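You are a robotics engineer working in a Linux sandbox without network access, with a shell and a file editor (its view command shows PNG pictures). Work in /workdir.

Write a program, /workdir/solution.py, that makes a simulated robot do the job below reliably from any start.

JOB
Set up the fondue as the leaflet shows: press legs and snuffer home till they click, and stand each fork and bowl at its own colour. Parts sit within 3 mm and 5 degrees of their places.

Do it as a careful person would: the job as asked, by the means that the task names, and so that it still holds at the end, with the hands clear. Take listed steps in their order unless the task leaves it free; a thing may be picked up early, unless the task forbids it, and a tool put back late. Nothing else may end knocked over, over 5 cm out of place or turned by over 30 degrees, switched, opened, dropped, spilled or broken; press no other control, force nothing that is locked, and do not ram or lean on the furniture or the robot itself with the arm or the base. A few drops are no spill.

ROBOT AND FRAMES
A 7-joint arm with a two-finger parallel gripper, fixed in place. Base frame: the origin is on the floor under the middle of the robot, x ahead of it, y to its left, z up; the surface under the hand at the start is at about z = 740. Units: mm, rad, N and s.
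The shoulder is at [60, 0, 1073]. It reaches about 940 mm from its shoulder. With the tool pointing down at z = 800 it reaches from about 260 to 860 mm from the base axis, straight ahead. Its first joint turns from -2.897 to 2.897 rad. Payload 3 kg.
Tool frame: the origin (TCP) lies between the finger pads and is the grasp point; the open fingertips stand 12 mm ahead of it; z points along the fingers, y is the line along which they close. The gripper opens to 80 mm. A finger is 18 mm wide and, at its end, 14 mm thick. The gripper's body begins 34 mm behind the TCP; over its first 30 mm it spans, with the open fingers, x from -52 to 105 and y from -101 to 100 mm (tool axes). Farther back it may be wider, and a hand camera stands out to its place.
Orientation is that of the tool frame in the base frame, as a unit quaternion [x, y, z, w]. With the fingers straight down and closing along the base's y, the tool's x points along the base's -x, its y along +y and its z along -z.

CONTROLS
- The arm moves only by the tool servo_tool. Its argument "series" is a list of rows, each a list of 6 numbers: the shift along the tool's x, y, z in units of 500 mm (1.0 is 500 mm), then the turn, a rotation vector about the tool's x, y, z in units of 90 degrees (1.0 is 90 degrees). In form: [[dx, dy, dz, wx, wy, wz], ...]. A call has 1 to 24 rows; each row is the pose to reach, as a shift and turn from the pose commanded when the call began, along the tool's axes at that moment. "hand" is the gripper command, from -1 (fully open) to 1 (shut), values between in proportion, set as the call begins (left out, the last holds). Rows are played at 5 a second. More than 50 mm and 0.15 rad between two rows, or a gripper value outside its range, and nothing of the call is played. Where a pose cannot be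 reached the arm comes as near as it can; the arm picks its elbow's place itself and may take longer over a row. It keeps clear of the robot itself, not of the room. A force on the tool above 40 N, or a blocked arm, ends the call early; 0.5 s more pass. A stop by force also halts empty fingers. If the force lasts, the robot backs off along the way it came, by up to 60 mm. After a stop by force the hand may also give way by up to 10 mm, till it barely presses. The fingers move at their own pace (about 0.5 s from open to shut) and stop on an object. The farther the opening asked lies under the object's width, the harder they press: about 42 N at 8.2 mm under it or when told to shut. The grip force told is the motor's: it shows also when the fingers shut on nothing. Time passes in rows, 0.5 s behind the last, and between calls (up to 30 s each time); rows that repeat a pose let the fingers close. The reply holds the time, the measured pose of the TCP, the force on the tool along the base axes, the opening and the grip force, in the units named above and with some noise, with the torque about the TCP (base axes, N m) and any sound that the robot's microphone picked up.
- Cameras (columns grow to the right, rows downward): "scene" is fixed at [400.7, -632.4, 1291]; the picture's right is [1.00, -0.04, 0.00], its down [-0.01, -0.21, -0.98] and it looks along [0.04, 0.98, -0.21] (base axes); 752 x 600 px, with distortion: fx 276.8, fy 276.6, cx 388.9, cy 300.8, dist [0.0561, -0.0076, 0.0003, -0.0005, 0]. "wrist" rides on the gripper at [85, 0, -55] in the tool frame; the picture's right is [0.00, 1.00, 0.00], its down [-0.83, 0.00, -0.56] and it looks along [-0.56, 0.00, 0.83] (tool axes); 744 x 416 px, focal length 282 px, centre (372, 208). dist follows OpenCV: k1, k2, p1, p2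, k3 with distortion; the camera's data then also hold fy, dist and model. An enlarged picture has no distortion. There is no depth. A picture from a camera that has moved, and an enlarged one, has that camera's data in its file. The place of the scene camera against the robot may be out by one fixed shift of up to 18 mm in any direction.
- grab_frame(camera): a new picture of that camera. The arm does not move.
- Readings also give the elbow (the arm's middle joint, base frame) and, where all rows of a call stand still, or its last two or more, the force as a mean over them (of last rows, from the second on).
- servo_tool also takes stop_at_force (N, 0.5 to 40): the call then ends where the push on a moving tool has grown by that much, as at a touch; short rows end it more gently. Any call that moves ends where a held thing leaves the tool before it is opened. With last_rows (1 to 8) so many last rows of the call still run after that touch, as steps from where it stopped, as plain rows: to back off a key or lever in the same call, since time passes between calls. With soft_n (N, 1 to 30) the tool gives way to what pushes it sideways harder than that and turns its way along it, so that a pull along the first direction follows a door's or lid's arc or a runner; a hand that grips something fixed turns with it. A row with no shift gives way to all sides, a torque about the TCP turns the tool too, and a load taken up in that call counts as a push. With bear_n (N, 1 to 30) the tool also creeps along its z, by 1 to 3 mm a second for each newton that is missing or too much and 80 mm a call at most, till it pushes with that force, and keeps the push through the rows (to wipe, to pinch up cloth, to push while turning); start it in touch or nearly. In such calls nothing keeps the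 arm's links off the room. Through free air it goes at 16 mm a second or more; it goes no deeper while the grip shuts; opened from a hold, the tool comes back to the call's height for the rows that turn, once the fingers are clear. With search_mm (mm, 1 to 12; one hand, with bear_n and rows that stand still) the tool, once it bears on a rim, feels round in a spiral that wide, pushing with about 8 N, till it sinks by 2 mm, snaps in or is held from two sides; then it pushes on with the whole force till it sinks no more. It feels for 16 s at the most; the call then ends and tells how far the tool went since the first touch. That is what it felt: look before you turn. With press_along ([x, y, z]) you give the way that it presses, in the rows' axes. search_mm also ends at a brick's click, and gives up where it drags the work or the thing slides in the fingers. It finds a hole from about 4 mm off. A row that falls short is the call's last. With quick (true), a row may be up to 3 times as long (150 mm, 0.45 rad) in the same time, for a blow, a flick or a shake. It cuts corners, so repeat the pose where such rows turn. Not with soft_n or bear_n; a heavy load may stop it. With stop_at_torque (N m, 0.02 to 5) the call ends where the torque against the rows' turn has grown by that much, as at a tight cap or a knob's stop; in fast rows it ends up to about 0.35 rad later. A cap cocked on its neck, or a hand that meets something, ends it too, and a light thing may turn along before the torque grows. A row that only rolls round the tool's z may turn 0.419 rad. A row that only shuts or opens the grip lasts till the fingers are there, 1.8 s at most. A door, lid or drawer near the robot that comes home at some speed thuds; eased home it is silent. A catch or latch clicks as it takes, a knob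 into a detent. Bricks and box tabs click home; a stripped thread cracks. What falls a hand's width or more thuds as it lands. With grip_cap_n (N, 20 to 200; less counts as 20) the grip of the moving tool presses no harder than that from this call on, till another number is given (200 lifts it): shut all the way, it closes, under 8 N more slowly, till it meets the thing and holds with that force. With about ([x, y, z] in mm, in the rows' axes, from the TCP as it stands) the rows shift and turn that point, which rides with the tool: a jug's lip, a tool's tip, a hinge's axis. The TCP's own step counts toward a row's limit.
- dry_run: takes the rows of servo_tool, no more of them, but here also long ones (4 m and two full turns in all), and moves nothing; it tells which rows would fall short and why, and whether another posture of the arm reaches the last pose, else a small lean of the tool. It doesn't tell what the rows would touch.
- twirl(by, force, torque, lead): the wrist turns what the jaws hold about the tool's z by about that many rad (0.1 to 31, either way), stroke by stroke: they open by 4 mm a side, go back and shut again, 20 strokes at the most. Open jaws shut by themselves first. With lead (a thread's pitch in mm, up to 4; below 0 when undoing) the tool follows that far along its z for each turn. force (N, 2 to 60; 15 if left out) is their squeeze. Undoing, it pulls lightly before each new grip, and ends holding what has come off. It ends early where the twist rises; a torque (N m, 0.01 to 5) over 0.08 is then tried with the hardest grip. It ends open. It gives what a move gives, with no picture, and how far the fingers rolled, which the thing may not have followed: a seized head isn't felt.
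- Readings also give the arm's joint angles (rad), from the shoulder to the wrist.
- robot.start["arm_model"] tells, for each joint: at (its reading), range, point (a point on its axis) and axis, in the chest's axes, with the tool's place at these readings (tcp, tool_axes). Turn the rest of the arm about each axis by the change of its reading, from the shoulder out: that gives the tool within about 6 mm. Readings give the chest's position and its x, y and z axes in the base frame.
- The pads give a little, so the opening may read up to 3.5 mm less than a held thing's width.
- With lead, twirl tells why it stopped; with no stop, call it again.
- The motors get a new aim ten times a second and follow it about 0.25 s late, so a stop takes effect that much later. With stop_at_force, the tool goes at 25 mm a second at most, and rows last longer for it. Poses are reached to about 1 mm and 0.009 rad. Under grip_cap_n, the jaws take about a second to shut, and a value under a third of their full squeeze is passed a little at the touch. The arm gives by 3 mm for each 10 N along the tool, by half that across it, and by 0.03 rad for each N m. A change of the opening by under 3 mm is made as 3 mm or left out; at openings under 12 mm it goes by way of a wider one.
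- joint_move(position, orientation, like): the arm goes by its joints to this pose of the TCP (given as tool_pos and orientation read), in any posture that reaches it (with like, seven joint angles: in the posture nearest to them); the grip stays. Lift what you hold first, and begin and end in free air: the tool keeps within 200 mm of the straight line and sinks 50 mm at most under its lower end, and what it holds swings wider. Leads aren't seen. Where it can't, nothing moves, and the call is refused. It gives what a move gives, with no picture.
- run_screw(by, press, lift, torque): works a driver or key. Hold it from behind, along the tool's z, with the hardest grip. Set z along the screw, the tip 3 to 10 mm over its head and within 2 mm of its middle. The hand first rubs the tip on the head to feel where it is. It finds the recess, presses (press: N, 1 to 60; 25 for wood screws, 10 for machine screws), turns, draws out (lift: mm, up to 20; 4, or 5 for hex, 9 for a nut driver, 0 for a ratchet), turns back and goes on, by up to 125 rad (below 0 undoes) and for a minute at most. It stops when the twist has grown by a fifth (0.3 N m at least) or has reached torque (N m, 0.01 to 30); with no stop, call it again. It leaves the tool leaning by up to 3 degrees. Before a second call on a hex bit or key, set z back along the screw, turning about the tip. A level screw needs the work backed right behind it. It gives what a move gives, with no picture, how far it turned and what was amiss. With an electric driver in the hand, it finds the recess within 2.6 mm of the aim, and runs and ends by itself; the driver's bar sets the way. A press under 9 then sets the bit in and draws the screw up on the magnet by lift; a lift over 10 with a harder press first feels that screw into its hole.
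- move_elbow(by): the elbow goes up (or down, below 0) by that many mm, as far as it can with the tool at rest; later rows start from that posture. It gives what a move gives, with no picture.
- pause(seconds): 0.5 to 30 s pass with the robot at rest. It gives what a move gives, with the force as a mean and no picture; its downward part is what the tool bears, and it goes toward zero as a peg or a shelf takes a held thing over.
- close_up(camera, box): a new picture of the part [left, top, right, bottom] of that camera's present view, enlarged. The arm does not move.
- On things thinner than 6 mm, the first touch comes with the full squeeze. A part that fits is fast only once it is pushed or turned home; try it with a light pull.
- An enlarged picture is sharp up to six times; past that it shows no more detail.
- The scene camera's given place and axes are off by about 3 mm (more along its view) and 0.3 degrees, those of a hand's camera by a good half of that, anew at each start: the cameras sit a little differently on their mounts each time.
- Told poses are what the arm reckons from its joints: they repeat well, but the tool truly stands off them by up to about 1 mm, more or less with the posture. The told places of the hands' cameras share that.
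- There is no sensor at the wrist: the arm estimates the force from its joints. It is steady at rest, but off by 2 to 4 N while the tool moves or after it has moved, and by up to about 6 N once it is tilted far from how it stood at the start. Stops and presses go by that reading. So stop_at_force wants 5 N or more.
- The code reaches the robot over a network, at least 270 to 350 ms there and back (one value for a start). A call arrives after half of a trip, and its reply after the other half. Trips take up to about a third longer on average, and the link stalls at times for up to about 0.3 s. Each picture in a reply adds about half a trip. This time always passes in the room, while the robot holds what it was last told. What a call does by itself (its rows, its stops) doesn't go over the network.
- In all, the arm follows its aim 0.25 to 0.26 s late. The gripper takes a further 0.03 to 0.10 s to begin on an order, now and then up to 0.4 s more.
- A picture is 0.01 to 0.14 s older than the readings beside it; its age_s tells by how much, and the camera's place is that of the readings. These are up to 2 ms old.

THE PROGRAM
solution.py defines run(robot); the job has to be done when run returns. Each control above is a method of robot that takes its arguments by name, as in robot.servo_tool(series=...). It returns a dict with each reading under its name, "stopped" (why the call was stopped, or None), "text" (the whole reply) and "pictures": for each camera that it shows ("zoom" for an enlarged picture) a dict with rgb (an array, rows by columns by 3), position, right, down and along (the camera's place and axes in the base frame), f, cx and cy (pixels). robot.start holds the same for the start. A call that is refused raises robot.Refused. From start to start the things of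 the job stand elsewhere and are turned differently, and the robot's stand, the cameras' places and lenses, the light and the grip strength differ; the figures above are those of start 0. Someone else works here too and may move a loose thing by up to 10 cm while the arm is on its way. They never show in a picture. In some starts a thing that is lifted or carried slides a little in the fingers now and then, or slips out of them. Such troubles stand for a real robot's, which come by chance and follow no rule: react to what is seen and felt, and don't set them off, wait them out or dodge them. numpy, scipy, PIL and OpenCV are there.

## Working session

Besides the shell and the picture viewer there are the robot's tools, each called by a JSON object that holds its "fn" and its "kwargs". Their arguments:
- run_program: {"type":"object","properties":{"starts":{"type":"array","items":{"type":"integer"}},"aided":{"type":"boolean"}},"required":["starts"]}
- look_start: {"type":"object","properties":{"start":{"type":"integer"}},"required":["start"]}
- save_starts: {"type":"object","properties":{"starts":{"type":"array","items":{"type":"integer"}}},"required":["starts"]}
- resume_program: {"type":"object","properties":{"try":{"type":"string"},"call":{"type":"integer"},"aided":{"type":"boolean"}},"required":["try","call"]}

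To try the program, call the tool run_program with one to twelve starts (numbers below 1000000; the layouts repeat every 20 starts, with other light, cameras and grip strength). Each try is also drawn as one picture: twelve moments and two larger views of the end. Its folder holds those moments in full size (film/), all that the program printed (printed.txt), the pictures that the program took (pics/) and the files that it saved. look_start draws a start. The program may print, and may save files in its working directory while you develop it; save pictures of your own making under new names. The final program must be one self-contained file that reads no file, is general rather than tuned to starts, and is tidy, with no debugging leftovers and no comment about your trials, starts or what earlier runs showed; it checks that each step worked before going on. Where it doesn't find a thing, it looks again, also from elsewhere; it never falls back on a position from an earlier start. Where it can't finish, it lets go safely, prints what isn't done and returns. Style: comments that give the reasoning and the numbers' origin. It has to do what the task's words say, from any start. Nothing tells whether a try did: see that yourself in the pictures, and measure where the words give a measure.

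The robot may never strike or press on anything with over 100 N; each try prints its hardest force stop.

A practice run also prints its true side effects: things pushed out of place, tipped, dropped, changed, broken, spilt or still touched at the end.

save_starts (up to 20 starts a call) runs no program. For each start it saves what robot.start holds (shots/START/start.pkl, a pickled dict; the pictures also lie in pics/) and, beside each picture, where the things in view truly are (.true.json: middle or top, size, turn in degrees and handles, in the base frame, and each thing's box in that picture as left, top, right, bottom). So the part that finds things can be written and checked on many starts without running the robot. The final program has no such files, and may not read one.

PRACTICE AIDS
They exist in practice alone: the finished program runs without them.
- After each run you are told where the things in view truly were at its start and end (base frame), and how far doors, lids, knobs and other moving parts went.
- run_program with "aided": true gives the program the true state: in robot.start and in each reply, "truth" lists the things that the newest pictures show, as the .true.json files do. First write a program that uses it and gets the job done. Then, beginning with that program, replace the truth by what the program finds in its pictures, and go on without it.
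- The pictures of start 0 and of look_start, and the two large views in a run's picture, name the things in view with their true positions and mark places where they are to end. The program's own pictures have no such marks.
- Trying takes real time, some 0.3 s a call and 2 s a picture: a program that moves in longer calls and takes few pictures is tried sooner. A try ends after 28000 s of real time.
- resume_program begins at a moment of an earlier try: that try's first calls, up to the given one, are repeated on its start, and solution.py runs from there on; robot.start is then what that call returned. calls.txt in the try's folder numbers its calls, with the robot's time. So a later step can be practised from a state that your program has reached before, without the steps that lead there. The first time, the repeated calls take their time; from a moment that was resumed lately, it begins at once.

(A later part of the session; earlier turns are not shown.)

```bash
cd /workdir && cat dev/build.sh && wc -l src/*.py && cat src/a_shapes.py
```

```text
#!/bin/bash
# build.sh [dev]: concatenates src/*.py; with "dev" the recorder is appended
cd /workdir; cat src/*.py > dev/sol.py; cp dev/sol.py solution.py
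if [ "$1" = dev ]; then cat dev/hook.py >> solution.py; fi
python3 -m py_compile solution.py && wc -l solution.py
  293 src/a_shapes.py
  248 src/b_vision.py
  208 src/c_planning.py
  107 src/d_arm.py
  184 src/e_scene.py
  409 src/f_job.py
 1449 total
"""Sets up the fondue set as its leaflet shows.

The leaflet's order is: board (it lies ready), burner, snuffer, four legs, ring, pot, six forks,
three bowls. Every part goes through the same cycle: find it, plan a grasp and a low carry, take
it, see how it sits in the fingers, bring it over its seat, feel it home, let go, and look whether
it sits right. A part that slips out or sits wrong is found again and goes through the cycle anew.

Things are found by laying their known outlines over the edges in the wrist camera's pictures.
Poses are 4 x 4 matrices in the base frame; lengths are mm, angles rad, forces N.
"""
from collections import namedtuple
from contextlib import suppress
from copy import copy

import cv2
import numpy as np
from numpy.linalg import inv, norm
from scipy.optimize import least_squares, linear_sum_assignment
from scipy.spatial.transform import Rotation

DEG = np.pi / 180
UP = np.array([0.0, 0.0, 1.0])


# ---------------------------------------------------------------------------------------------
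# Poses
# ---------------------------------------------------------------------------------------------

def pose(place=(0, 0, 0), axes=np.eye(3)):
    T = np.eye(4)
    T[:3, :3], T[:3, 3] = axes, place
    return T


def turn(vector):
    return cv2.Rodrigues(np.array(vector, float))[0]


def spin(angle, place=(0, 0, 0)):
    return pose(place, turn(UP * angle))


def turn_vector(axes):
    return Rotation.from_matrix(axes).as_rotvec()


def squared_up(axes):
    u, _, v = np.linalg.svd(axes)
    return u @ v


def carried(T, points):
    return np.asarray(points, float) @ T[:3, :3].T + T[:3, 3]


def shifted(T, by):
    return pose(T[:3, 3] + by, T[:3, :3])


def at_height(T, z):
    return shifted(T, UP * (z - T[2, 3]))


def unit(v):
    return v / (norm(v, axis=-1, keepdims=True) + 1e-12)


def heading(angle):
    return np.array([np.cos(angle), np.sin(angle), 0.0])


def bearing(v):
    return np.arctan2(v[1], v[0])


def wrapped(angle, period=2 * np.pi):
    return (angle + period / 2) % period - period / 2


def lean(T):
    """Angle between the pose's z axis and the vertical."""
    return np.arccos(np.clip(T[2, 2], -1, 1))


def lying(angle, z):
    """The pose at height z whose z axis is level and points to the bearing `angle`."""
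    return pose(UP * z, np.c_[heading(angle + np.pi / 2), UP, heading(angle)])


def upright(T):
    """The pose turned by the least angle that makes its z axis vertical."""
    return pose(T[:3, 3], turn(unit(np.cross(T[:3, 2], UP)) * lean(T)) @ T[:3, :3])


def apart(A, B):
    """Distance and angle between two poses."""
    return norm(A[:3, 3] - B[:3, 3]), norm(turn_vector(A[:3, :3].T @ B[:3, :3]))


def subdivided(way, mm, rad):
    """The poses after way[0] along straight moves through way, at most mm and rad apart."""
    out = []
    for A, B in zip(way, way[1:]):
        move, roll = B[:3, 3] - A[:3, 3], turn_vector(A[:3, :3].T @ B[:3, :3])
        n = max(1, int(np.ceil(max(norm(move) / mm, norm(roll) / rad))))
        out += [pose(A[:3, 3] + move * i / n, A[:3, :3] @ turn(roll * i / n))
                for i in range(1, n + 1)]
    return out


def tool_pose(place, facing, tilt=0.0):
    """The tool with its camera looking towards the bearing `facing`, and the fingers tilted that
    way from straight down. A positive tilt thus brings the camera low, a negative one high."""
    z = heading(facing) * np.sin(tilt) - UP * np.cos(tilt)
    x = -heading(facing) * np.cos(tilt) - UP * np.sin(tilt)
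    return pose(place, np.c_[x, np.cross(z, x), z])


# ---------------------------------------------------------------------------------------------
# The set's parts. All sizes were triangulated from enlarged pictures (to about 0.2 mm). A part's
# origin is the middle of its foot and its z points up, as it stands in the finished set.
# ---------------------------------------------------------------------------------------------

def circle(x, y, z, r, n):
    a = np.arange(n) * 2 * np.pi / n
    return (np.c_[x + r * np.cos(a), y + r * np.sin(a), np.full(n, z)],
            np.c_[-np.sin(a), np.cos(a), np.zeros(n)])


def segment(a, b, step=2.5):
    a, b = np.array(a, float), np.array(b, float)
    n = int(np.clip(norm(b - a) / step, 3, 24))
    return a + (b - a) * ((np.arange(n) + 0.5) / n)[:, None], np.tile(unit(b - a), (n, 1))


def convex_chunks(x, y, z0, z1, r, bore):
    """The corners of convex pieces of a cylinder: sectors of a wide ring, else short lengths."""
    if bore > 20:
        corners = np.array([circle(x, y, z, radius, 24)[0] for z in (z0, z1)
                            for radius in (bore, r)])
        return [corners[:, [i - 1, i]].reshape(-1, 3) for i in range(24)]
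    cuts = [circle(x, y, z, r, 24)[0] for z in np.linspace(z0, z1, 2 + int((z1 - z0) / 25))]
    return [np.vstack(pair) for pair in zip(cuts, cuts[1:])]


class Shape:
    """solids: cylinders (x, y, z0, z1, radius, bore), which hide and are in the way;
    sides: those stretches (x, y, z0, z1, radius) whose flanks show as two straight edges;
    rims: circles (x, y, z, radius) and lines: pairs of points that show as edges;
    paint: (colour, points) that tell the part from others of its size."""

    def __init__(self, solids, rims, sides=(), lines=(), paint=None):
        self.solids, self.sides = np.array(solids, float), sides
        self.colour, self.spots = (paint[0], np.array(paint[1], float)) if paint else (None, None)
        edges = [circle(*rim, int(np.clip(2.2 * rim[3], 12, 80))) for rim in rims]
        edges += [segment(*line) for line in lines]
        self.points, self.tangents = (np.vstack(e) for e in zip(*edges))
        self.height = self.solids[:, 3].max()
        self.middle = UP * self.height / 2
        self.probe = self.spots[0] if paint else self.middle  # the point that searches go by
        self.hull = np.vstack([circle(x, y, z, r, int(np.clip(r / 2, 6, 36)))[0]
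                               for x, y, z0, z1, r, _ in self.solids
                               for z in np.linspace(z0, z1, 2 + int((z1 - z0) / 12))])
        self.chunks = [chunk for solid in self.solids for chunk in convex_chunks(*solid)]

    def holds(self, points, slack):
        """Which points (part frame) lie within one of the solids, each grown by slack."""
        x, y, z0, z1, r, bore = self.solids.T[:, :, None]
        out = np.hypot(points[:, 0] - x, points[:, 1] - y)
        return ((abs(2 * points[:, 2] - z0 - z1) < z1 - z0 + 2 * slack)
                & (out < r + slack) & (out > bore - slack)).any(0)

    def hides(self, points, eye, slack):
        """Which points (part frame) lie behind one of the solids, each shrunk by slack."""
        x, y, z0, z1, r, bore = self.solids.T[:, :, None]
        ray = eye - points
        rise = np.where(abs(ray[:, 2]) < 1e-6, 1e-6, ray[:, 2])
        a, b = (z0 + slack - points[:, 2]) / rise, (z1 - slack - points[:, 2]) / rise
        t0, t1 = np.maximum(np.minimum(a, b), 0), np.minimum(np.maximum(a, b), 1)
        px, py = points[:, 0] - x, points[:, 1] - y
        nearest = -(px * ray[:, 0] + py * ray[:, 1]) / (ray[:, 0] ** 2 + ray[:, 1] ** 2 + 1e-9)
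        d0, d1, least = (np.hypot(px + t * ray[:, 0], py + t * ray[:, 1])
                         for t in (t0, t1, np.clip(nearest, t0, t1)))
        return ((t0 < t1) & (least < r - slack) & (np.maximum(d0, d1) > bore + slack)).any(0)

    def outline(self, T, eye, others=()):
        """Points and directions (part frame) of the edges that an eye sees of the part at T."""
        local = carried(inv(T), eye)
        edges = [(self.points, self.tangents)]
        for x, y, z0, z1, r in self.sides:
            to_eye = local[:2] - (x, y)
            if norm(to_eye) > 1.5 * r:
                for side in (-1, 1):
                    at = r * heading(bearing(to_eye) + side * np.arccos(r / norm(to_eye)))
                    edges.append(segment(at + (x, y, z0), at + (x, y, z1)))
        points, tangents = (np.vstack(e) for e in zip(*edges))
        seen = ~self.hides(points, local, 0.45)
        for other in others:
            into = inv(other.pose)
            seen &= ~other.shape.hides(carried(into @ T, points), carried(into, eye), -0.8)
        return points[seen], tangents[seen]


# The table's height as the task gives it. Above it: the faces that things stand on, the trays'
# rims, and the tallest of the trays' fittings (the legs' cups).
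TABLE = 740.0
TRAY, RAILS, DECK, RIMS, CLUTTER = 4.0, 12.0, 20.0, 15.0, 30.0

# Places on the board. Its y points to the fork tubes, its x along the pot's handles.
SOCKETS = [62 * heading(a * DEG) for a in (135, 45, 225, 315)]
TUBES = [118 * heading((35 + 22 * i) * DEG) for i in range(6)]
COASTERS = [106 * heading(a * DEG) for a in (310, 270, 230)]
FORK_COLOURS = ("white", "purple", "yellow", "green", "blue", "red")
BOWL_COLOURS = ("green", "yellow", "red")

BOARD = Shape(
    solids=[(0, 0, 0, DECK, 140, -9)]
    + [(x, y, DECK, 29, 11.1, 4.6) for x, y, _ in SOCKETS]
    + [(x, y, DECK, 26, 32.1, 30.3) for x, y, _ in [(0, 0, 0), *COASTERS]]
    + [(x, y, DECK, 75, 8.5, 6.0) for x, y, _ in TUBES],
    rims=[(x, y, 28.9, r) for x, y, _ in SOCKETS for r in (11.1, 4.65)]
    + [(x, y, 25.8, r) for x, y, _ in [(0, 0, 0), *COASTERS] for r in (32.1, 30.3)]
    + [(x, y, 75, r) for x, y, _ in TUBES for r in (8.5, 6.0)],
    sides=[(x, y, 25, 73, 8.5) for x, y, _ in TUBES])
BOARD_EDGE = Shape(solids=[(0, 0, 0, DECK, 140, -9)], rims=[(0, 0, DECK, 139.5), (0, 0, 26, 31.2)])

BURNER = Shape(
    solids=[(0, 0, 0, 26, 28, -9), (0, 0, 26, 34, 23.5, -9), (0, 0, 34, 35, 22.5, -9)],
    rims=[(0, 0, 35, 20), (0, 0, 34.9, 22.5), (0, 0, 25.9, 28), (0, 0, 0.3, 27.8)],
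    sides=[(0, 0, 3, 25, 28)],
    paint=("blue", [(0, 0, 35), *circle(0, 0, 35, 14, 8)[0]]))

SNUFFER = Shape(
    solids=[(0, 0, 0, 12, 28, -9), (0, 0, 12, 26, 8, -9), (0, 0, 26, 27, 7, -9)],
    rims=[(0, 0, 11.9, 28), (0, 0, 0, 28), (0, 0, 26.9, 7)],
    sides=[(0, 0, 1, 11, 28), (0, 0, 13, 25, 8)],
    paint=("dark", [(0, 0, 27), *circle(0, 0, 12, 20, 8)[0]]))

LEG = Shape(
    solids=[(0, 0, 0, 8, 3.5, -9), (0, 0, 8, 76, 6.5, -9), (0, 0, 76, 84, 3.5, -9)],
    rims=[(0, 0, 84, 2.7), (0, 0, 75.6, 6.3), (0, 0, 8.2, 6.4), (0, 0, 0.5, 3.1)],
    sides=[(0, 0, 1, 8, 3.5), (0, 0, 9, 75, 6.5), (0, 0, 76.5, 83, 3.5)])
CUP = Shape(solids=[(0, 0, 0, 25.5, 14, 7)], rims=[(0, 0, 25.5, 14)])
LEG_IN_CUP = Shape(
    solids=[*CUP.solids, *LEG.solids],
    rims=[(0, 0, 84, 2.5), (0, 0, 75.6, 6.3), (0, 0, 25.5, 13.8), (0, 0, 25.5, 7.6), (0, 0, 0, 14)],
    sides=[(0, 0, 2, 24, 13.8), (0, 0, 27, 75, 6.5), (0, 0, 76.5, 83, 3.5)])

RING = Shape(
    solids=[(0, 0, 0, 9, 73, 51)],
    rims=[(0, 0, 8.9, 73), (0, 0, 8.9, 52.5), (0, 0, 0, 73), (0, 0, 0, 51)]
    + [(x, y, 8.9, 4.1) for x, y, _ in SOCKETS] * 2,
    paint=("dark", circle(0, 0, 9, 63, 12)[0]))

POT = Shape(
    solids=[(0, 0, 0, 5, 50, -9), (0, 0, 5, 75, 66, 62.6)]
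    + [(x, y, 56, 66, 11, -9) for x in (-77, 77) for y in (-8, 8)],
    rims=[(0, 0, 75, 66), (0, 0, 75, 62.6)],
    lines=[line for x in (-1, 1) for line in (
        ((87.5 * x, -14, 64), (87.5 * x, 14, 64)), ((68 * x, -17, 64), (85 * x, -17, 64)),
        ((68 * x, 17, 64), (85 * x, 17, 64)))])


def bowl_shape(colour):
    return Shape(solids=[(0, 0, 0, 36, 28, -9)], rims=[(0, 0, 36, 28), (0, 0, 35.9, 24.9)],
                 sides=[(0, 0, 3, 34, 28)],
                 paint=(colour, [(0, 0, 32), *circle(0, 0, 32, 15, 6)[0],
                                 *circle(0, 0, 36, 26.5, 8)[0]]))


def fork_shape(colour):
    """The origin is between the tines' points; the tines spread along x."""
    return Shape(
        solids=[(0, 0, 0, 130, 2.15, -9), (0, 0, 130, 210, 6, -9)],
        rims=[(0, 0, 210, 4.6), (0, 0, 208.6, 6), (0, 0, 131.4, 6)],
        sides=[(0, 0, 32, 128, 2.15), (0, 0, 132, 170, 6), (0, 0, 170, 208, 6)],
        lines=[((3.0 * s, 0, 0), (3.5 * s, 0, 22)) for s in (-1, 1)],
        paint=(colour, [(0, 0, z) for z in (170, 138, 149, 160, 180, 191, 202)]))


class Thing:
    """A shape and where it is believed to be (None while that isn't known)."""

    def __init__(self, name, shape, T=None):
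        self.name, self.shape, self.pose = name, shape, T

    @property
    def middle(self):
        return carried(self.pose, self.shape.middle)

    @property
    def hull(self):
        return carried(self.pose, self.shape.hull)
```

```bash
cd /workdir && cat src/b_vision.py src/c_planning.py
```

```text
# ---------------------------------------------------------------------------------------------
# Seeing
# ---------------------------------------------------------------------------------------------

# Hue (degrees, from and to) and least saturation of the paints. The gaps leave room for a colour
# cast; the wooden table and board lie between red and yellow.
PAINTS = {"red": (-25, 14, 0.42), "yellow": (36, 66, 0.55), "green": (62, 170, 0.18),
          "blue": (185, 240, 0.25), "purple": (255, 335, 0.22)}


def finger_corners(gap, side):
    """Tool-frame corners of a finger's tip and of its shank, measured in side views."""
    def ring(z, half, thick):
        return [(x, side * (gap / 2 + y), z) for x in (-half, half) for y in (0, thick)]
    return ring(11.5, 9, 14) + ring(-6, 9, 14), \
        ring(-6, 9, 14) + ring(-22, 10.5, 26) + ring(-36, 10.5, 26)


def camera_pose(picture):
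    axes = np.c_[picture["right"], picture["down"], picture["along"]]
    return pose(picture["position"], squared_up(axes))


class View:
    """One picture with its camera. `tool` is where the tool was when it was taken."""

    def __init__(self, picture, told_mount, mount, gap):
        self.tool = camera_pose(picture) @ inv(told_mount)
        self.f = picture["f"]
        self.centre = np.array([picture["cx"], picture["cy"]]) - 0.5  # as an array index
        self.image = cv2.GaussianBlur(np.asarray(picture["rgb"], np.float32), (0, 0), 0.8)
        self.size = np.array(self.image.shape[1::-1])
        self.cache = {}
        self.remount(mount)
        self.open = np.ones(self.image.shape[:2], np.uint8)
        self.open[:2], self.open[-2:], self.open[:, :2], self.open[:, -2:] = 0, 0, 0, 0
        for side in (-1, 1):
            for corners in finger_corners(gap, side):
                self.cover(carried(self.tool, corners))

    def cover(self, corners):
        """Takes a convex body, with a narrow border, out of the part of the picture that counts."""
        if self.depth(corners).min() > 10:
            hull = cv2.convexHull(self.pixels(corners).astype(np.int32))
            cv2.fillConvexPoly(self.open, hull, 0)
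            cv2.polylines(self.open, [hull], True, 0, int(self.f / 70))

    def without(self, things):
        """The view with these things covered, so that they can't be taken for something else.
        The board's top stays, since a part may lie on it."""
        view = copy(self)
        view.open, view.cache = self.open.copy(), {}
        for thing in things:
            for chunk in thing.shape.chunks:
                if np.ptp(chunk[:, 0]) < 200:
                    view.cover(carried(thing.pose, chunk))
        return view

    def overlapping(self, things, points):
        """Those of the things that share some of the picture with the points."""
        at = self.pixels(points)
        boxes = [self.pixels(thing.hull) for thing in things]
        return [thing for thing, box in zip(things, boxes)
                if (box.min(0) < at.max(0) + 20).all() and (box.max(0) > at.min(0) - 20).all()]

    def remount(self, mount):
        self.camera = self.tool @ mount
        self.eye = self.camera[:3, 3]

    def depth(self, points):
        return np.maximum((points - self.eye) @ self.camera[:3, 2], 1.0)

    def pixels(self, points):
        v = (points - self.eye) @ self.camera[:3, :3]
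        return self.centre + self.f * v[..., :2] / np.maximum(v[..., 2:], 1.0)

    def index(self, pixels):
        whole = np.clip(np.rint(pixels), 0, self.size - 1).astype(np.int32)
        return whole[..., 1], whole[..., 0]

    def shows(self, points):
        """Whether the points are in the picture and not behind a finger."""
        return self.open[self.index(self.pixels(points))] > 0

    def normals(self, points, tangents):
        along = unit(self.pixels(points + 0.1 * tangents) - self.pixels(points))
        return np.stack([along[..., 1], -along[..., 0]], -1)

    def painted(self, colour):
        """Mask of the pixels that may be of this colour."""
        if colour not in self.cache:
            hue, saturation, value = cv2.split(cv2.cvtColor(self.image / 255, cv2.COLOR_RGB2HSV))
            if colour in PAINTS:
                first, last, least = PAINTS[colour]
                mask = ((hue - first) % 360 < last - first) & (saturation > least)
            elif colour == "dark":
                mask = (saturation < 0.45) & (value < 0.52)
            else:
                mask = (saturation < 0.38) & (value > 0.35)
            self.cache[colour] = mask & (self.open > 0)
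        return self.cache[colour]

    def edge_field(self, width):
        """Per pixel the doubled direction of the colour gradient, with a length that nears 1 at
        any clear edge. So an outline scores by how much of it lies on edges of its own direction,
        not by their contrast. `width` (pixels) is how far off an edge still counts."""
        level = int(np.clip(np.round(2 * np.log2(max(width, 1))), 0, 7))
        if level not in self.cache:
            blur = 2 ** (level / 2)
            image = cv2.GaussianBlur(self.image, (0, 0), 0.45 * blur) if level else self.image
            gx, gy = (cv2.Sobel(image, -1, *d) * (blur ** 0.7 / 8) for d in ((1, 0), (0, 1)))
            xx, yy, xy = (gx * gx).sum(2), (gy * gy).sum(2), (gx * gy).sum(2)
            # A gradient of 5 grey levels per pixel, well above the grain, counts half.
            self.cache[level] = (np.dstack([xx - yy, 2 * xy])
                                 * (self.open / (xx + yy + 25))[..., None]).astype(np.float32)
        return self.cache[level]

    def edges_near(self, pixels, normals, reach):
        """The sub-pixel place of the best edge within reach along each normal, and if found."""
        steps = np.arange(-np.ceil(reach.max()) - 1, np.ceil(reach.max()) + 1.1, 0.5)
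        at = (pixels[:, None] + steps[:, None] * normals[:, None]).astype(np.float32)
        profile = cv2.remap(self.image, at[..., 0], at[..., 1], cv2.INTER_LINEAR,
                            borderMode=cv2.BORDER_REPLICATE)
        slope, steps = norm(profile[:, 2:] - profile[:, :-2], axis=2), steps[1:-1]
        peak = (slope[:, 1:-1] >= slope[:, :-2]) & (slope[:, 1:-1] > slope[:, 2:])
        off = steps[1:-1] / reach[:, None]
        merit = np.sqrt(slope[:, 1:-1]) * np.exp(-off ** 2) * peak * (abs(off) < 1.1)
        k, i = merit.argmax(1) + 1, np.arange(len(pixels))
        a, b, c = slope[i, k - 1], slope[i, k], slope[i, k + 1]
        shift = steps[k] + 0.25 * (a - c) / np.minimum(a - 2 * b + c, -1e-6)
        return pixels + shift[:, None] * normals, (merit.max(1) > 0) & (b > 3)


def scores(view, shape, T, shifts, slack, others=(), most=160):
    """How well the shape matches at T moved by each of the shifts: about 0 for no match, 0.5 to
    0.9 for a true one. Edges may be off by slack (mm). What is out of sight lowers it a little."""
    points, tangents = shape.outline(T, view.eye, others)
    if len(points) < 8:
        return np.zeros(len(shifts))
    keep = np.linspace(0, len(points) - 1, min(len(points), most)).astype(int)
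    points, tangents = carried(T, points[keep]), tangents[keep] @ T[:3, :3].T
    n = view.normals(points, tangents)
    doubled = np.c_[n[:, 0] ** 2 - n[:, 1] ** 2, 2 * n[:, 0] * n[:, 1]].astype(np.float32)
    field = view.edge_field(slack * view.f / np.median(view.depth(points)))
    at = view.index(view.pixels(points + shifts[:, None]))
    seen = view.open[at].sum(1)
    score = (np.einsum("kmc,mc->k", field[at], doubled)
             / np.maximum(seen + 4, 0.45 * min(len(points), 160)))
    if shape.colour:
        at = view.index(view.pixels(carried(T, shape.spots) + shifts[:, None]))
        share = (view.painted(shape.colour)[at].sum(1) + 0.5) / (view.open[at].sum(1) + 0.5)
        score *= 0.3 + 0.7 * np.minimum(share / 0.55, 1)  # glare may wash out some of the spots
    return score


def score(view, shape, T, others=()):
    return scores(view, shape, T, np.zeros((1, 3)), 0.4, others, 2000)[0]


def grid(reach, step, first=(1, 0, 0), second=(0, 1, 0)):
    a = np.arange(-np.ceil(reach / step), np.ceil(reach / step) + 0.5) * step
    return (a[:, None, None] * np.array(first) + a[:, None] * np.array(second)).reshape(-1, 3)


def best_match(view, shape, poses, shifts, slack, others=()):
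    """The best of the poses, each moved by each of the shifts."""
    table = np.array([scores(view, shape, T, shifts, slack, others) for T in poses])
    i, k = np.unravel_index(table.argmax(), table.shape)
    return shifted(poses[i], shifts[k])


def match_near(view, shape, T, reach, spread, others):
    """The best match within reach of T, turned about each of the base's axes in turn by up to
    twice the spread. It keeps a fit from settling on a shadow or a highlight."""
    step, pivot = max(reach / 8, 0.8), pose(carried(T, shape.probe))
    for k in [k for k in (2, 0, 1) if spread[3 + k] > 0.01] or [2]:
        axis, local = np.eye(3)[k], inv(pivot) @ T
        farthest = norm(np.cross(carried(local, shape.hull), axis), axis=1).max()
        n = int(min(2 * spread[3 + k] * farthest / (1.5 * step), 12))
        T = best_match(view, shape, [pivot @ pose(axes=turn(axis * a)) @ local for a in
                                     np.arange(-n, n + 1) * 2 * spread[3 + k] / max(n, 1)],
                       grid(reach, step), step, others)
        pivot = pose(carried(T, shape.probe))
    return T


def sweep(view, shape, postures, centre, reach, step, count):
    """The best distinct matches within reach of centre; postures are poses over the origin.
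    The outline changes little over a tile of 60 mm, so it is worked out once for each tile."""
    tile, found = grid(30, step), []
    for offset in grid(max(reach - 30, 0), 60):
        for posture in postures:
            T = shifted(posture, offset + (centre[0], centre[1], 0))
            probes = carried(T, shape.probe) + tile
            mask = view.painted(shape.colour) if shape.colour else view.open > 0
            shifts = tile[mask[view.index(view.pixels(probes))] & (norm(tile + offset, axis=1)
                                                                    < reach)]
            if len(shifts):
                values = scores(view, shape, T, shifts, step, most=90)
                for _ in range(3):
                    k = values.argmax()
                    found.append((values[k], shifted(T, shifts[k])))
                    values[norm(shifts - shifts[k], axis=1) < 10] = -1
    best = []
    for value, T in sorted(found, key=lambda f: -f[0]):
        if len(best) < count and value > 0.15 and all(
                norm(carried(T, shape.middle) - carried(B, shape.middle)) > 10
                or T[:3, 2] @ B[:3, 2] < 0.9 for B in best):
            best.append(T)
    return best


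def fit(views, shape, T, spread, others=(), frame=None, reaches=(1.6, 1.0, 0.6)):
    """Least-squares pose of the shape on the edges near T. spread is how far it may plausibly be
    off: three shifts and three turns in `frame` (the base's axes at the part, if not given)."""
    frame = pose(T[:3, 3]) if frame is None else frame
    spread, inside, x = np.array(spread, float), inv(frame) @ T, np.zeros(6)

    def placed(x):
        return frame @ pose(x[:3] * spread[:3], turn(x[3:] * spread[3:])) @ inside

    def misses(x):
        return np.concatenate([((view.pixels(carried(placed(x), p)) - e) * n).sum(1) / blur
                               for view, p, e, n, blur in pairs])

    for reach in reaches:
        now, pairs = placed(x), []
        for view in views:
            points, tangents = shape.outline(now, view.eye, others)
            seen = view.shows(carried(now, points))
            if seen.sum() >= 8:
                points, world = points[seen], carried(now, points[seen])
                n = view.normals(world, tangents[seen] @ now[:3, :3].T)
                scale = view.f / view.depth(world)
                edge, ok = view.edges_near(view.pixels(world), n, np.maximum(reach * scale, 1.5))
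                # An edge is good to 0.3 pixels, and the model to 0.1 mm.
                pairs.append((view, points[ok], edge[ok], n[ok], np.hypot(0.3, 0.1 * scale[ok])))
        if sum(len(pair[1]) for pair in pairs) < 8:
            break
        for _ in range(4):
            r = misses(x)
            J = np.array([(misses(x + 1e-3 * d) - r) / 1e-3 for d in np.eye(6)]).T
            # Strays count little, and neighbours err alike: some 40 points are independent.
            w = min(1, 40 / len(r)) / (1 + (r / max(2, 2.5 * np.median(abs(r)))) ** 2)
            x = x - np.linalg.solve(J.T @ (J * w[:, None]) + np.eye(6), J.T @ (r * w) + x)
    return placed(x)


# ---------------------------------------------------------------------------------------------
# Planning: where the hand has room, and which posture of the arm lasts through a whole move
# ---------------------------------------------------------------------------------------------

def box(x, y, z, step):
    """Points on the faces of a box."""
    ticks = [np.linspace(a, b, 1 + int(np.ceil(abs(b - a) / step))) for a, b in (x, y, z)]
    points = np.stack(np.meshgrid(*ticks, indexing="ij"), -1)
    on_face = np.ones(points.shape[:3], bool)
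    on_face[1:-1, 1:-1, 1:-1] = False
    return points[on_face]


def finger_points(gap):
    """Both fingers in the tool frame: 14 mm thick at the tip and 26 mm at the shank."""
    one = box((-9, 9), (0, 14), (-35, 11.5), 3.6)
    one[:, 1] = gap / 2 + one[:, 1] * np.interp(one[:, 2], (-22, -6), (26 / 14, 1))
    return np.vstack([one, one * (1, -1, 1)])


# The rest of the hand in the tool frame, measured in side views: the gripper's body, the block
# opposite the camera, the camera's bracket and housing, and the arm's last link with its grip.
HAND = np.vstack([
    box((-19, 19), (-101, 101), (-55, -35), 11), box((-27, 27), (-101, 101), (-105, -55), 14),
    box((-52, -25), (-17, 17), (-80, -44), 10), box((30, 80), (-8, 8), (-98, -75), 12),
    *[segment((a[0], y, a[1]), (b[0], y, b[1]), 4)[0] for y in (-13, 0, 13)
      for a, b in (((76, -62), (97, -49)), ((97, -49), (113, -70)), ((113, -70), (92, -84)))],
    *[circle(0, 0, z, 45, 20)[0] for z in (-110, -135, -165)],
    box((-22, 22), (-92, -44), (-165, -120), 15)])
LINK_RADIUS = 70  # covers the wrist's joints and the forearm


class Relief:
    """Height maps of everything on the table, each grown sideways by one of the margins. All
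    approaches are vertical, so what is above these maps can be reached and left."""

    MARGINS = (0.6, 4, 8, 14, 20, LINK_RADIUS)
    HALF = 700  # half the side of the mapped square around the board

    def __init__(self, board, things, shoulder):
        self.board, self.into, self.maps = board, inv(board), {}
        chunks = sorted((carried(self.into @ thing.pose, chunk) for thing in things
                         for chunk in thing.shape.chunks), key=lambda c: c[:, 2].max())
        chunks.append(circle(*carried(self.into, shoulder) + 70 * UP, 90, 24)[0])  # own column
        for margin in self.MARGINS:
            cell = max(0.7, margin / 5)
            x = np.arange(-self.HALF, self.HALF, cell, dtype=np.float32)
            heights = np.zeros((len(x), len(x)), np.float32)
            for chunk in chunks:
                grown = (chunk[:, None, :2] + circle(0, 0, 0, margin, 12)[0][:, :2]).reshape(-1, 2)
                hull = cv2.convexHull(np.rint((grown + self.HALF) / cell).astype(np.int32))
                cv2.fillConvexPoly(heights, hull, float(chunk[:, 2].max()))
            # The leaflet, an A3 sheet at up to 66 degrees, stands 170 mm or more behind the
            # board's middle. Beyond the trays, whatever lies there is given 120 mm.
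            y = x[:, None] + margin
            leaflet = np.clip(2.2 * (y - 170), 0, 280) * (abs(x) < 310 + margin)
            unknown = np.float32(120) * ((y > 300) | (abs(x) + margin > 580))
            self.maps[margin] = cell, np.maximum(heights, np.maximum(leaflet, unknown))

    def depth(self, points, margin, floor=0.0):
        """How far the points (base frame) lie under the map, or under a floor above the table."""
        cell, heights = self.maps[margin]
        local = carried(self.into, points)
        at = np.clip(np.rint((local[..., :2] + self.HALF) / cell), 0, len(heights) - 1).astype(int)
        return np.maximum(heights[at[..., 1], at[..., 0]], floor) - local[..., 2]

    def lift(self, poses, cloud, margin, floor=0.0):
        """For each tool pose, how far it must rise to bring the cloud (tool frame) clear."""
        points = cloud @ poses[:, :3, :3].transpose(0, 2, 1) + poses[:, None, :3, 3]
        return self.depth(points, margin, floor).max(1)

    def tightness(self, poses, gap, floor=TRAY):
        """A cost for how close the hand comes to things at each pose; infinite if it touches.
        The body always gets the next wider margin, and stays over the trays' rims."""
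        cost, fingers = np.full(len(poses), np.inf), finger_points(gap)
        for narrow, wide, price in zip(self.MARGINS, self.MARGINS[1:], (5, 2, 0.6, 0)):
            cost[(self.lift(poses, fingers, narrow, floor) < -0.5)
                 & (self.lift(poses, HAND, wide, RIMS) < -7)] = price
        return cost

    def clear_height(self, way, cloud):
        """The least height of the TCP at which the cloud passes along the way. Close to the two
        ends the margin narrows, as it must where a part stands beside another."""
        poses = np.array([way[0], *subdivided(way, 10, 0.08)])
        from_end = np.min([norm(poses[:, :2, 3] - end[:2, 3], axis=1)
                           + 100 * norm(poses[:, :3, 0] - end[:3, 0], axis=1)
                           for end in (way[0], way[-1])], 0)
        level = np.searchsorted((12, 30, 50), from_end)
        return max((poses[level == k, 2, 3]
                    + self.lift(poses[level == k], cloud, self.MARGINS[k], CLUTTER)).max()
                   for k in set(level))

    def travel(self, start, end):
        """Stretches (lists of poses) that take the empty hand up, across and down."""
        z = self.clear_height([start, end], np.vstack([HAND, finger_points(20),
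                                                       finger_points(80)])) + 25
        if z < min(start[2, 3], end[2, 3]):
            return [[end]]
        return [[at_height(start, max(z, start[2, 3]))], [at_height(end, max(z, end[2, 3]))], [end]]

    def carries(self, start, end, cloud):
        """Level ways from over start to over end, each as low as it can be: straight, or in an
        arc round the board's middle, where the stove grows. With their costs, the least first."""
        centre = self.board[:3, 3]
        a, b = start[:3, 3] - centre, end[:3, 3] - centre
        sweep_angle = wrapped(bearing(b) - bearing(a))
        roll = turn_vector(start[:3, :3].T @ end[:3, :3])
        ways = [[start, end]]
        for angle in (sweep_angle, sweep_angle - np.copysign(2 * np.pi, sweep_angle)):
            for bulge in (0, 50):
                ways.append([
                    pose(centre + heading(bearing(a) + s * angle)
                         * ((1 - s) * norm(a[:2]) + s * norm(b[:2]) + bulge * np.sin(np.pi * s)),
                         start[:3, :3] @ turn(s * roll)) for s in np.linspace(0, 1, 17)])
        options = []
        for way in ways:
            z = max(self.clear_height(way, cloud) + 12, start[2, 3] + 15, end[2, 3] + 15)
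            way = [at_height(T, z) for T in way]
            length = sum(apart(A, B)[0] for A, B in zip(way, way[1:]))
            options.append(((z - end[2, 3]) / 80 + length / 700, way))
        return sorted(options, key=lambda option: option[0])


class Chain:
    """The arm's kinematics, for many postures at once."""

    def __init__(self, start):
        model = start["arm_model"]
        chest = pose(start["chest position"], np.array(start["chest axes"]).T)
        self.at, (self.low, self.high) = np.array(model["at"]), np.array(model["range"]).T
        self.points = carried(chest, model["point"])
        self.axes = unit(np.array(model["axis"]) @ chest[:3, :3].T)
        self.crosses = [np.cross(np.eye(3), axis) for axis in self.axes]
        self.tool = chest @ pose(model["tcp"], squared_up(np.array(model["tool_axes"]).T))
        self.shoulder = self.points[0]

    def forward(self, q):
        """The TCP, the tool's axes, and each joint's point and axis."""
        R, t = np.tile(np.eye(3), (len(q), 1, 1)), np.zeros((len(q), 3))
        points, axes = np.empty((2, len(q), 7, 3))
        for i, K in enumerate(self.crosses):
            points[:, i], axes[:, i] = R @ self.points[i] + t, R @ self.axes[i]
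            angle = (q[:, i] - self.at[i])[:, None, None]
            R = R @ (np.eye(3) + np.sin(angle) * K + (1 - np.cos(angle)) * (K @ K))
            t = points[:, i] - R @ self.points[i]
        return R @ self.tool[:3, 3] + t, R @ self.tool[:3, :3], points, axes

    def step(self, q, T, centring=None):
        """One least-motion step towards T, as the robot makes them; with centring, the spare
        freedom moves the joints off their limits. Also gives the miss before the step (mm, a
        radian counting 300) and points in the forearm and in the wrist's two joints."""
        tcp, R, points, axes = self.forward(q)
        D = T[..., :3, :3] @ R.transpose(0, 2, 1)
        twist = (D - D.transpose(0, 2, 1))[:, [2, 0, 1], [1, 2, 0]] / np.sqrt(
            np.maximum(1 + np.trace(D, axis1=1, axis2=2), 1e-6))[:, None]
        miss = np.c_[(T[..., :3, 3] - tcp) / 300, twist]
        Jt = np.concatenate([np.cross(axes, tcp[:, None] - points) / 300, axes], 2)
        J, drift = Jt.transpose(0, 2, 1), np.zeros_like(q)
        if centring is not None:
            drift = 0.01 / (q - self.low + 0.1) ** 2 - 0.01 / (self.high - q + 0.1) ** 2
            drift *= centring * np.minimum(1, 0.15 / (abs(drift).max(1, keepdims=True) + 1e-9))
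        move = drift + (Jt @ np.linalg.solve(J @ Jt + 1e-4 * np.eye(6),
                                             miss[..., None] - J @ drift[..., None]))[..., 0]
        move *= np.minimum(1, 0.4 / (abs(move).max(1, keepdims=True) + 1e-9))
        elbow, wrist, head = points[:, 3], points[:, 4], tcp - 207 * R[:, :, 2]
        return (np.clip(q + move, self.low, self.high), 300 * norm(miss, axis=1),
                np.stack([(elbow + 2 * wrist) / 3, wrist, head], 1))

    def slack(self, q, miss, links, relief):
        """Each posture's least angle to a joint limit; -1 if it misses the pose or if the wrist
        or forearm would touch something."""
        free = relief.depth(links, LINK_RADIUS).max(1) < -LINK_RADIUS
        return np.where(free & (miss < 3), np.minimum(q - self.low, self.high - q).min(1), -1)

    def postures(self, poses, count, relief, varied=False):
        """For each pose, count postures from scattered beginnings, and their slack. They are the
        best for that pose, or, if varied, also those that may suit what comes after it."""
        T = np.repeat(poses, count, 0)
        centring = np.linspace(0, 1, len(T))[:, None] ** 4 if varied else 1.0
        spread = np.random.default_rng(0).uniform([-1.2, -0.3, -1, 1.3, -2.5, 0, -3.3],
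                                                  [1.2, 1, 1, 2.8, 2.5, 1.8, 1.8], (len(T), 7))
        spread[:, 0] += bearing((T[:, :3, 3] - self.shoulder).T)
        q = np.clip(spread, self.low, self.high)
        for i in range(45):
            q, miss, links = self.step(q, T, centring if i < 40 else None)
        return q, self.slack(q, miss, links, relief)

    def follow(self, q, way, relief):
        """Where the postures q end if the tool is servoed along the way, and their least slack."""
        least = np.full(len(q), np.inf)
        for T in subdivided(way, 25, 0.1):
            before = q
            for _ in range(3):
                q, miss, links = self.step(q, T)
            # A joint that races is near a singularity, where the real arm may go another way.
            least = np.minimum.reduce([least, self.slack(q, miss, links, relief),
                                       0.6 - abs(q - before).max(1)])
            if least.max() < 0:
                break
        return q, least


def strain(slack):
    """A cost for coming near a joint limit. The real joints stray from the reckoned ones by some
    0.02 rad, and the aim is corrected by a few mm on the way."""
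    return np.where(slack < 0.06, np.inf, 10 * np.maximum(0.35 - slack, 0))
```

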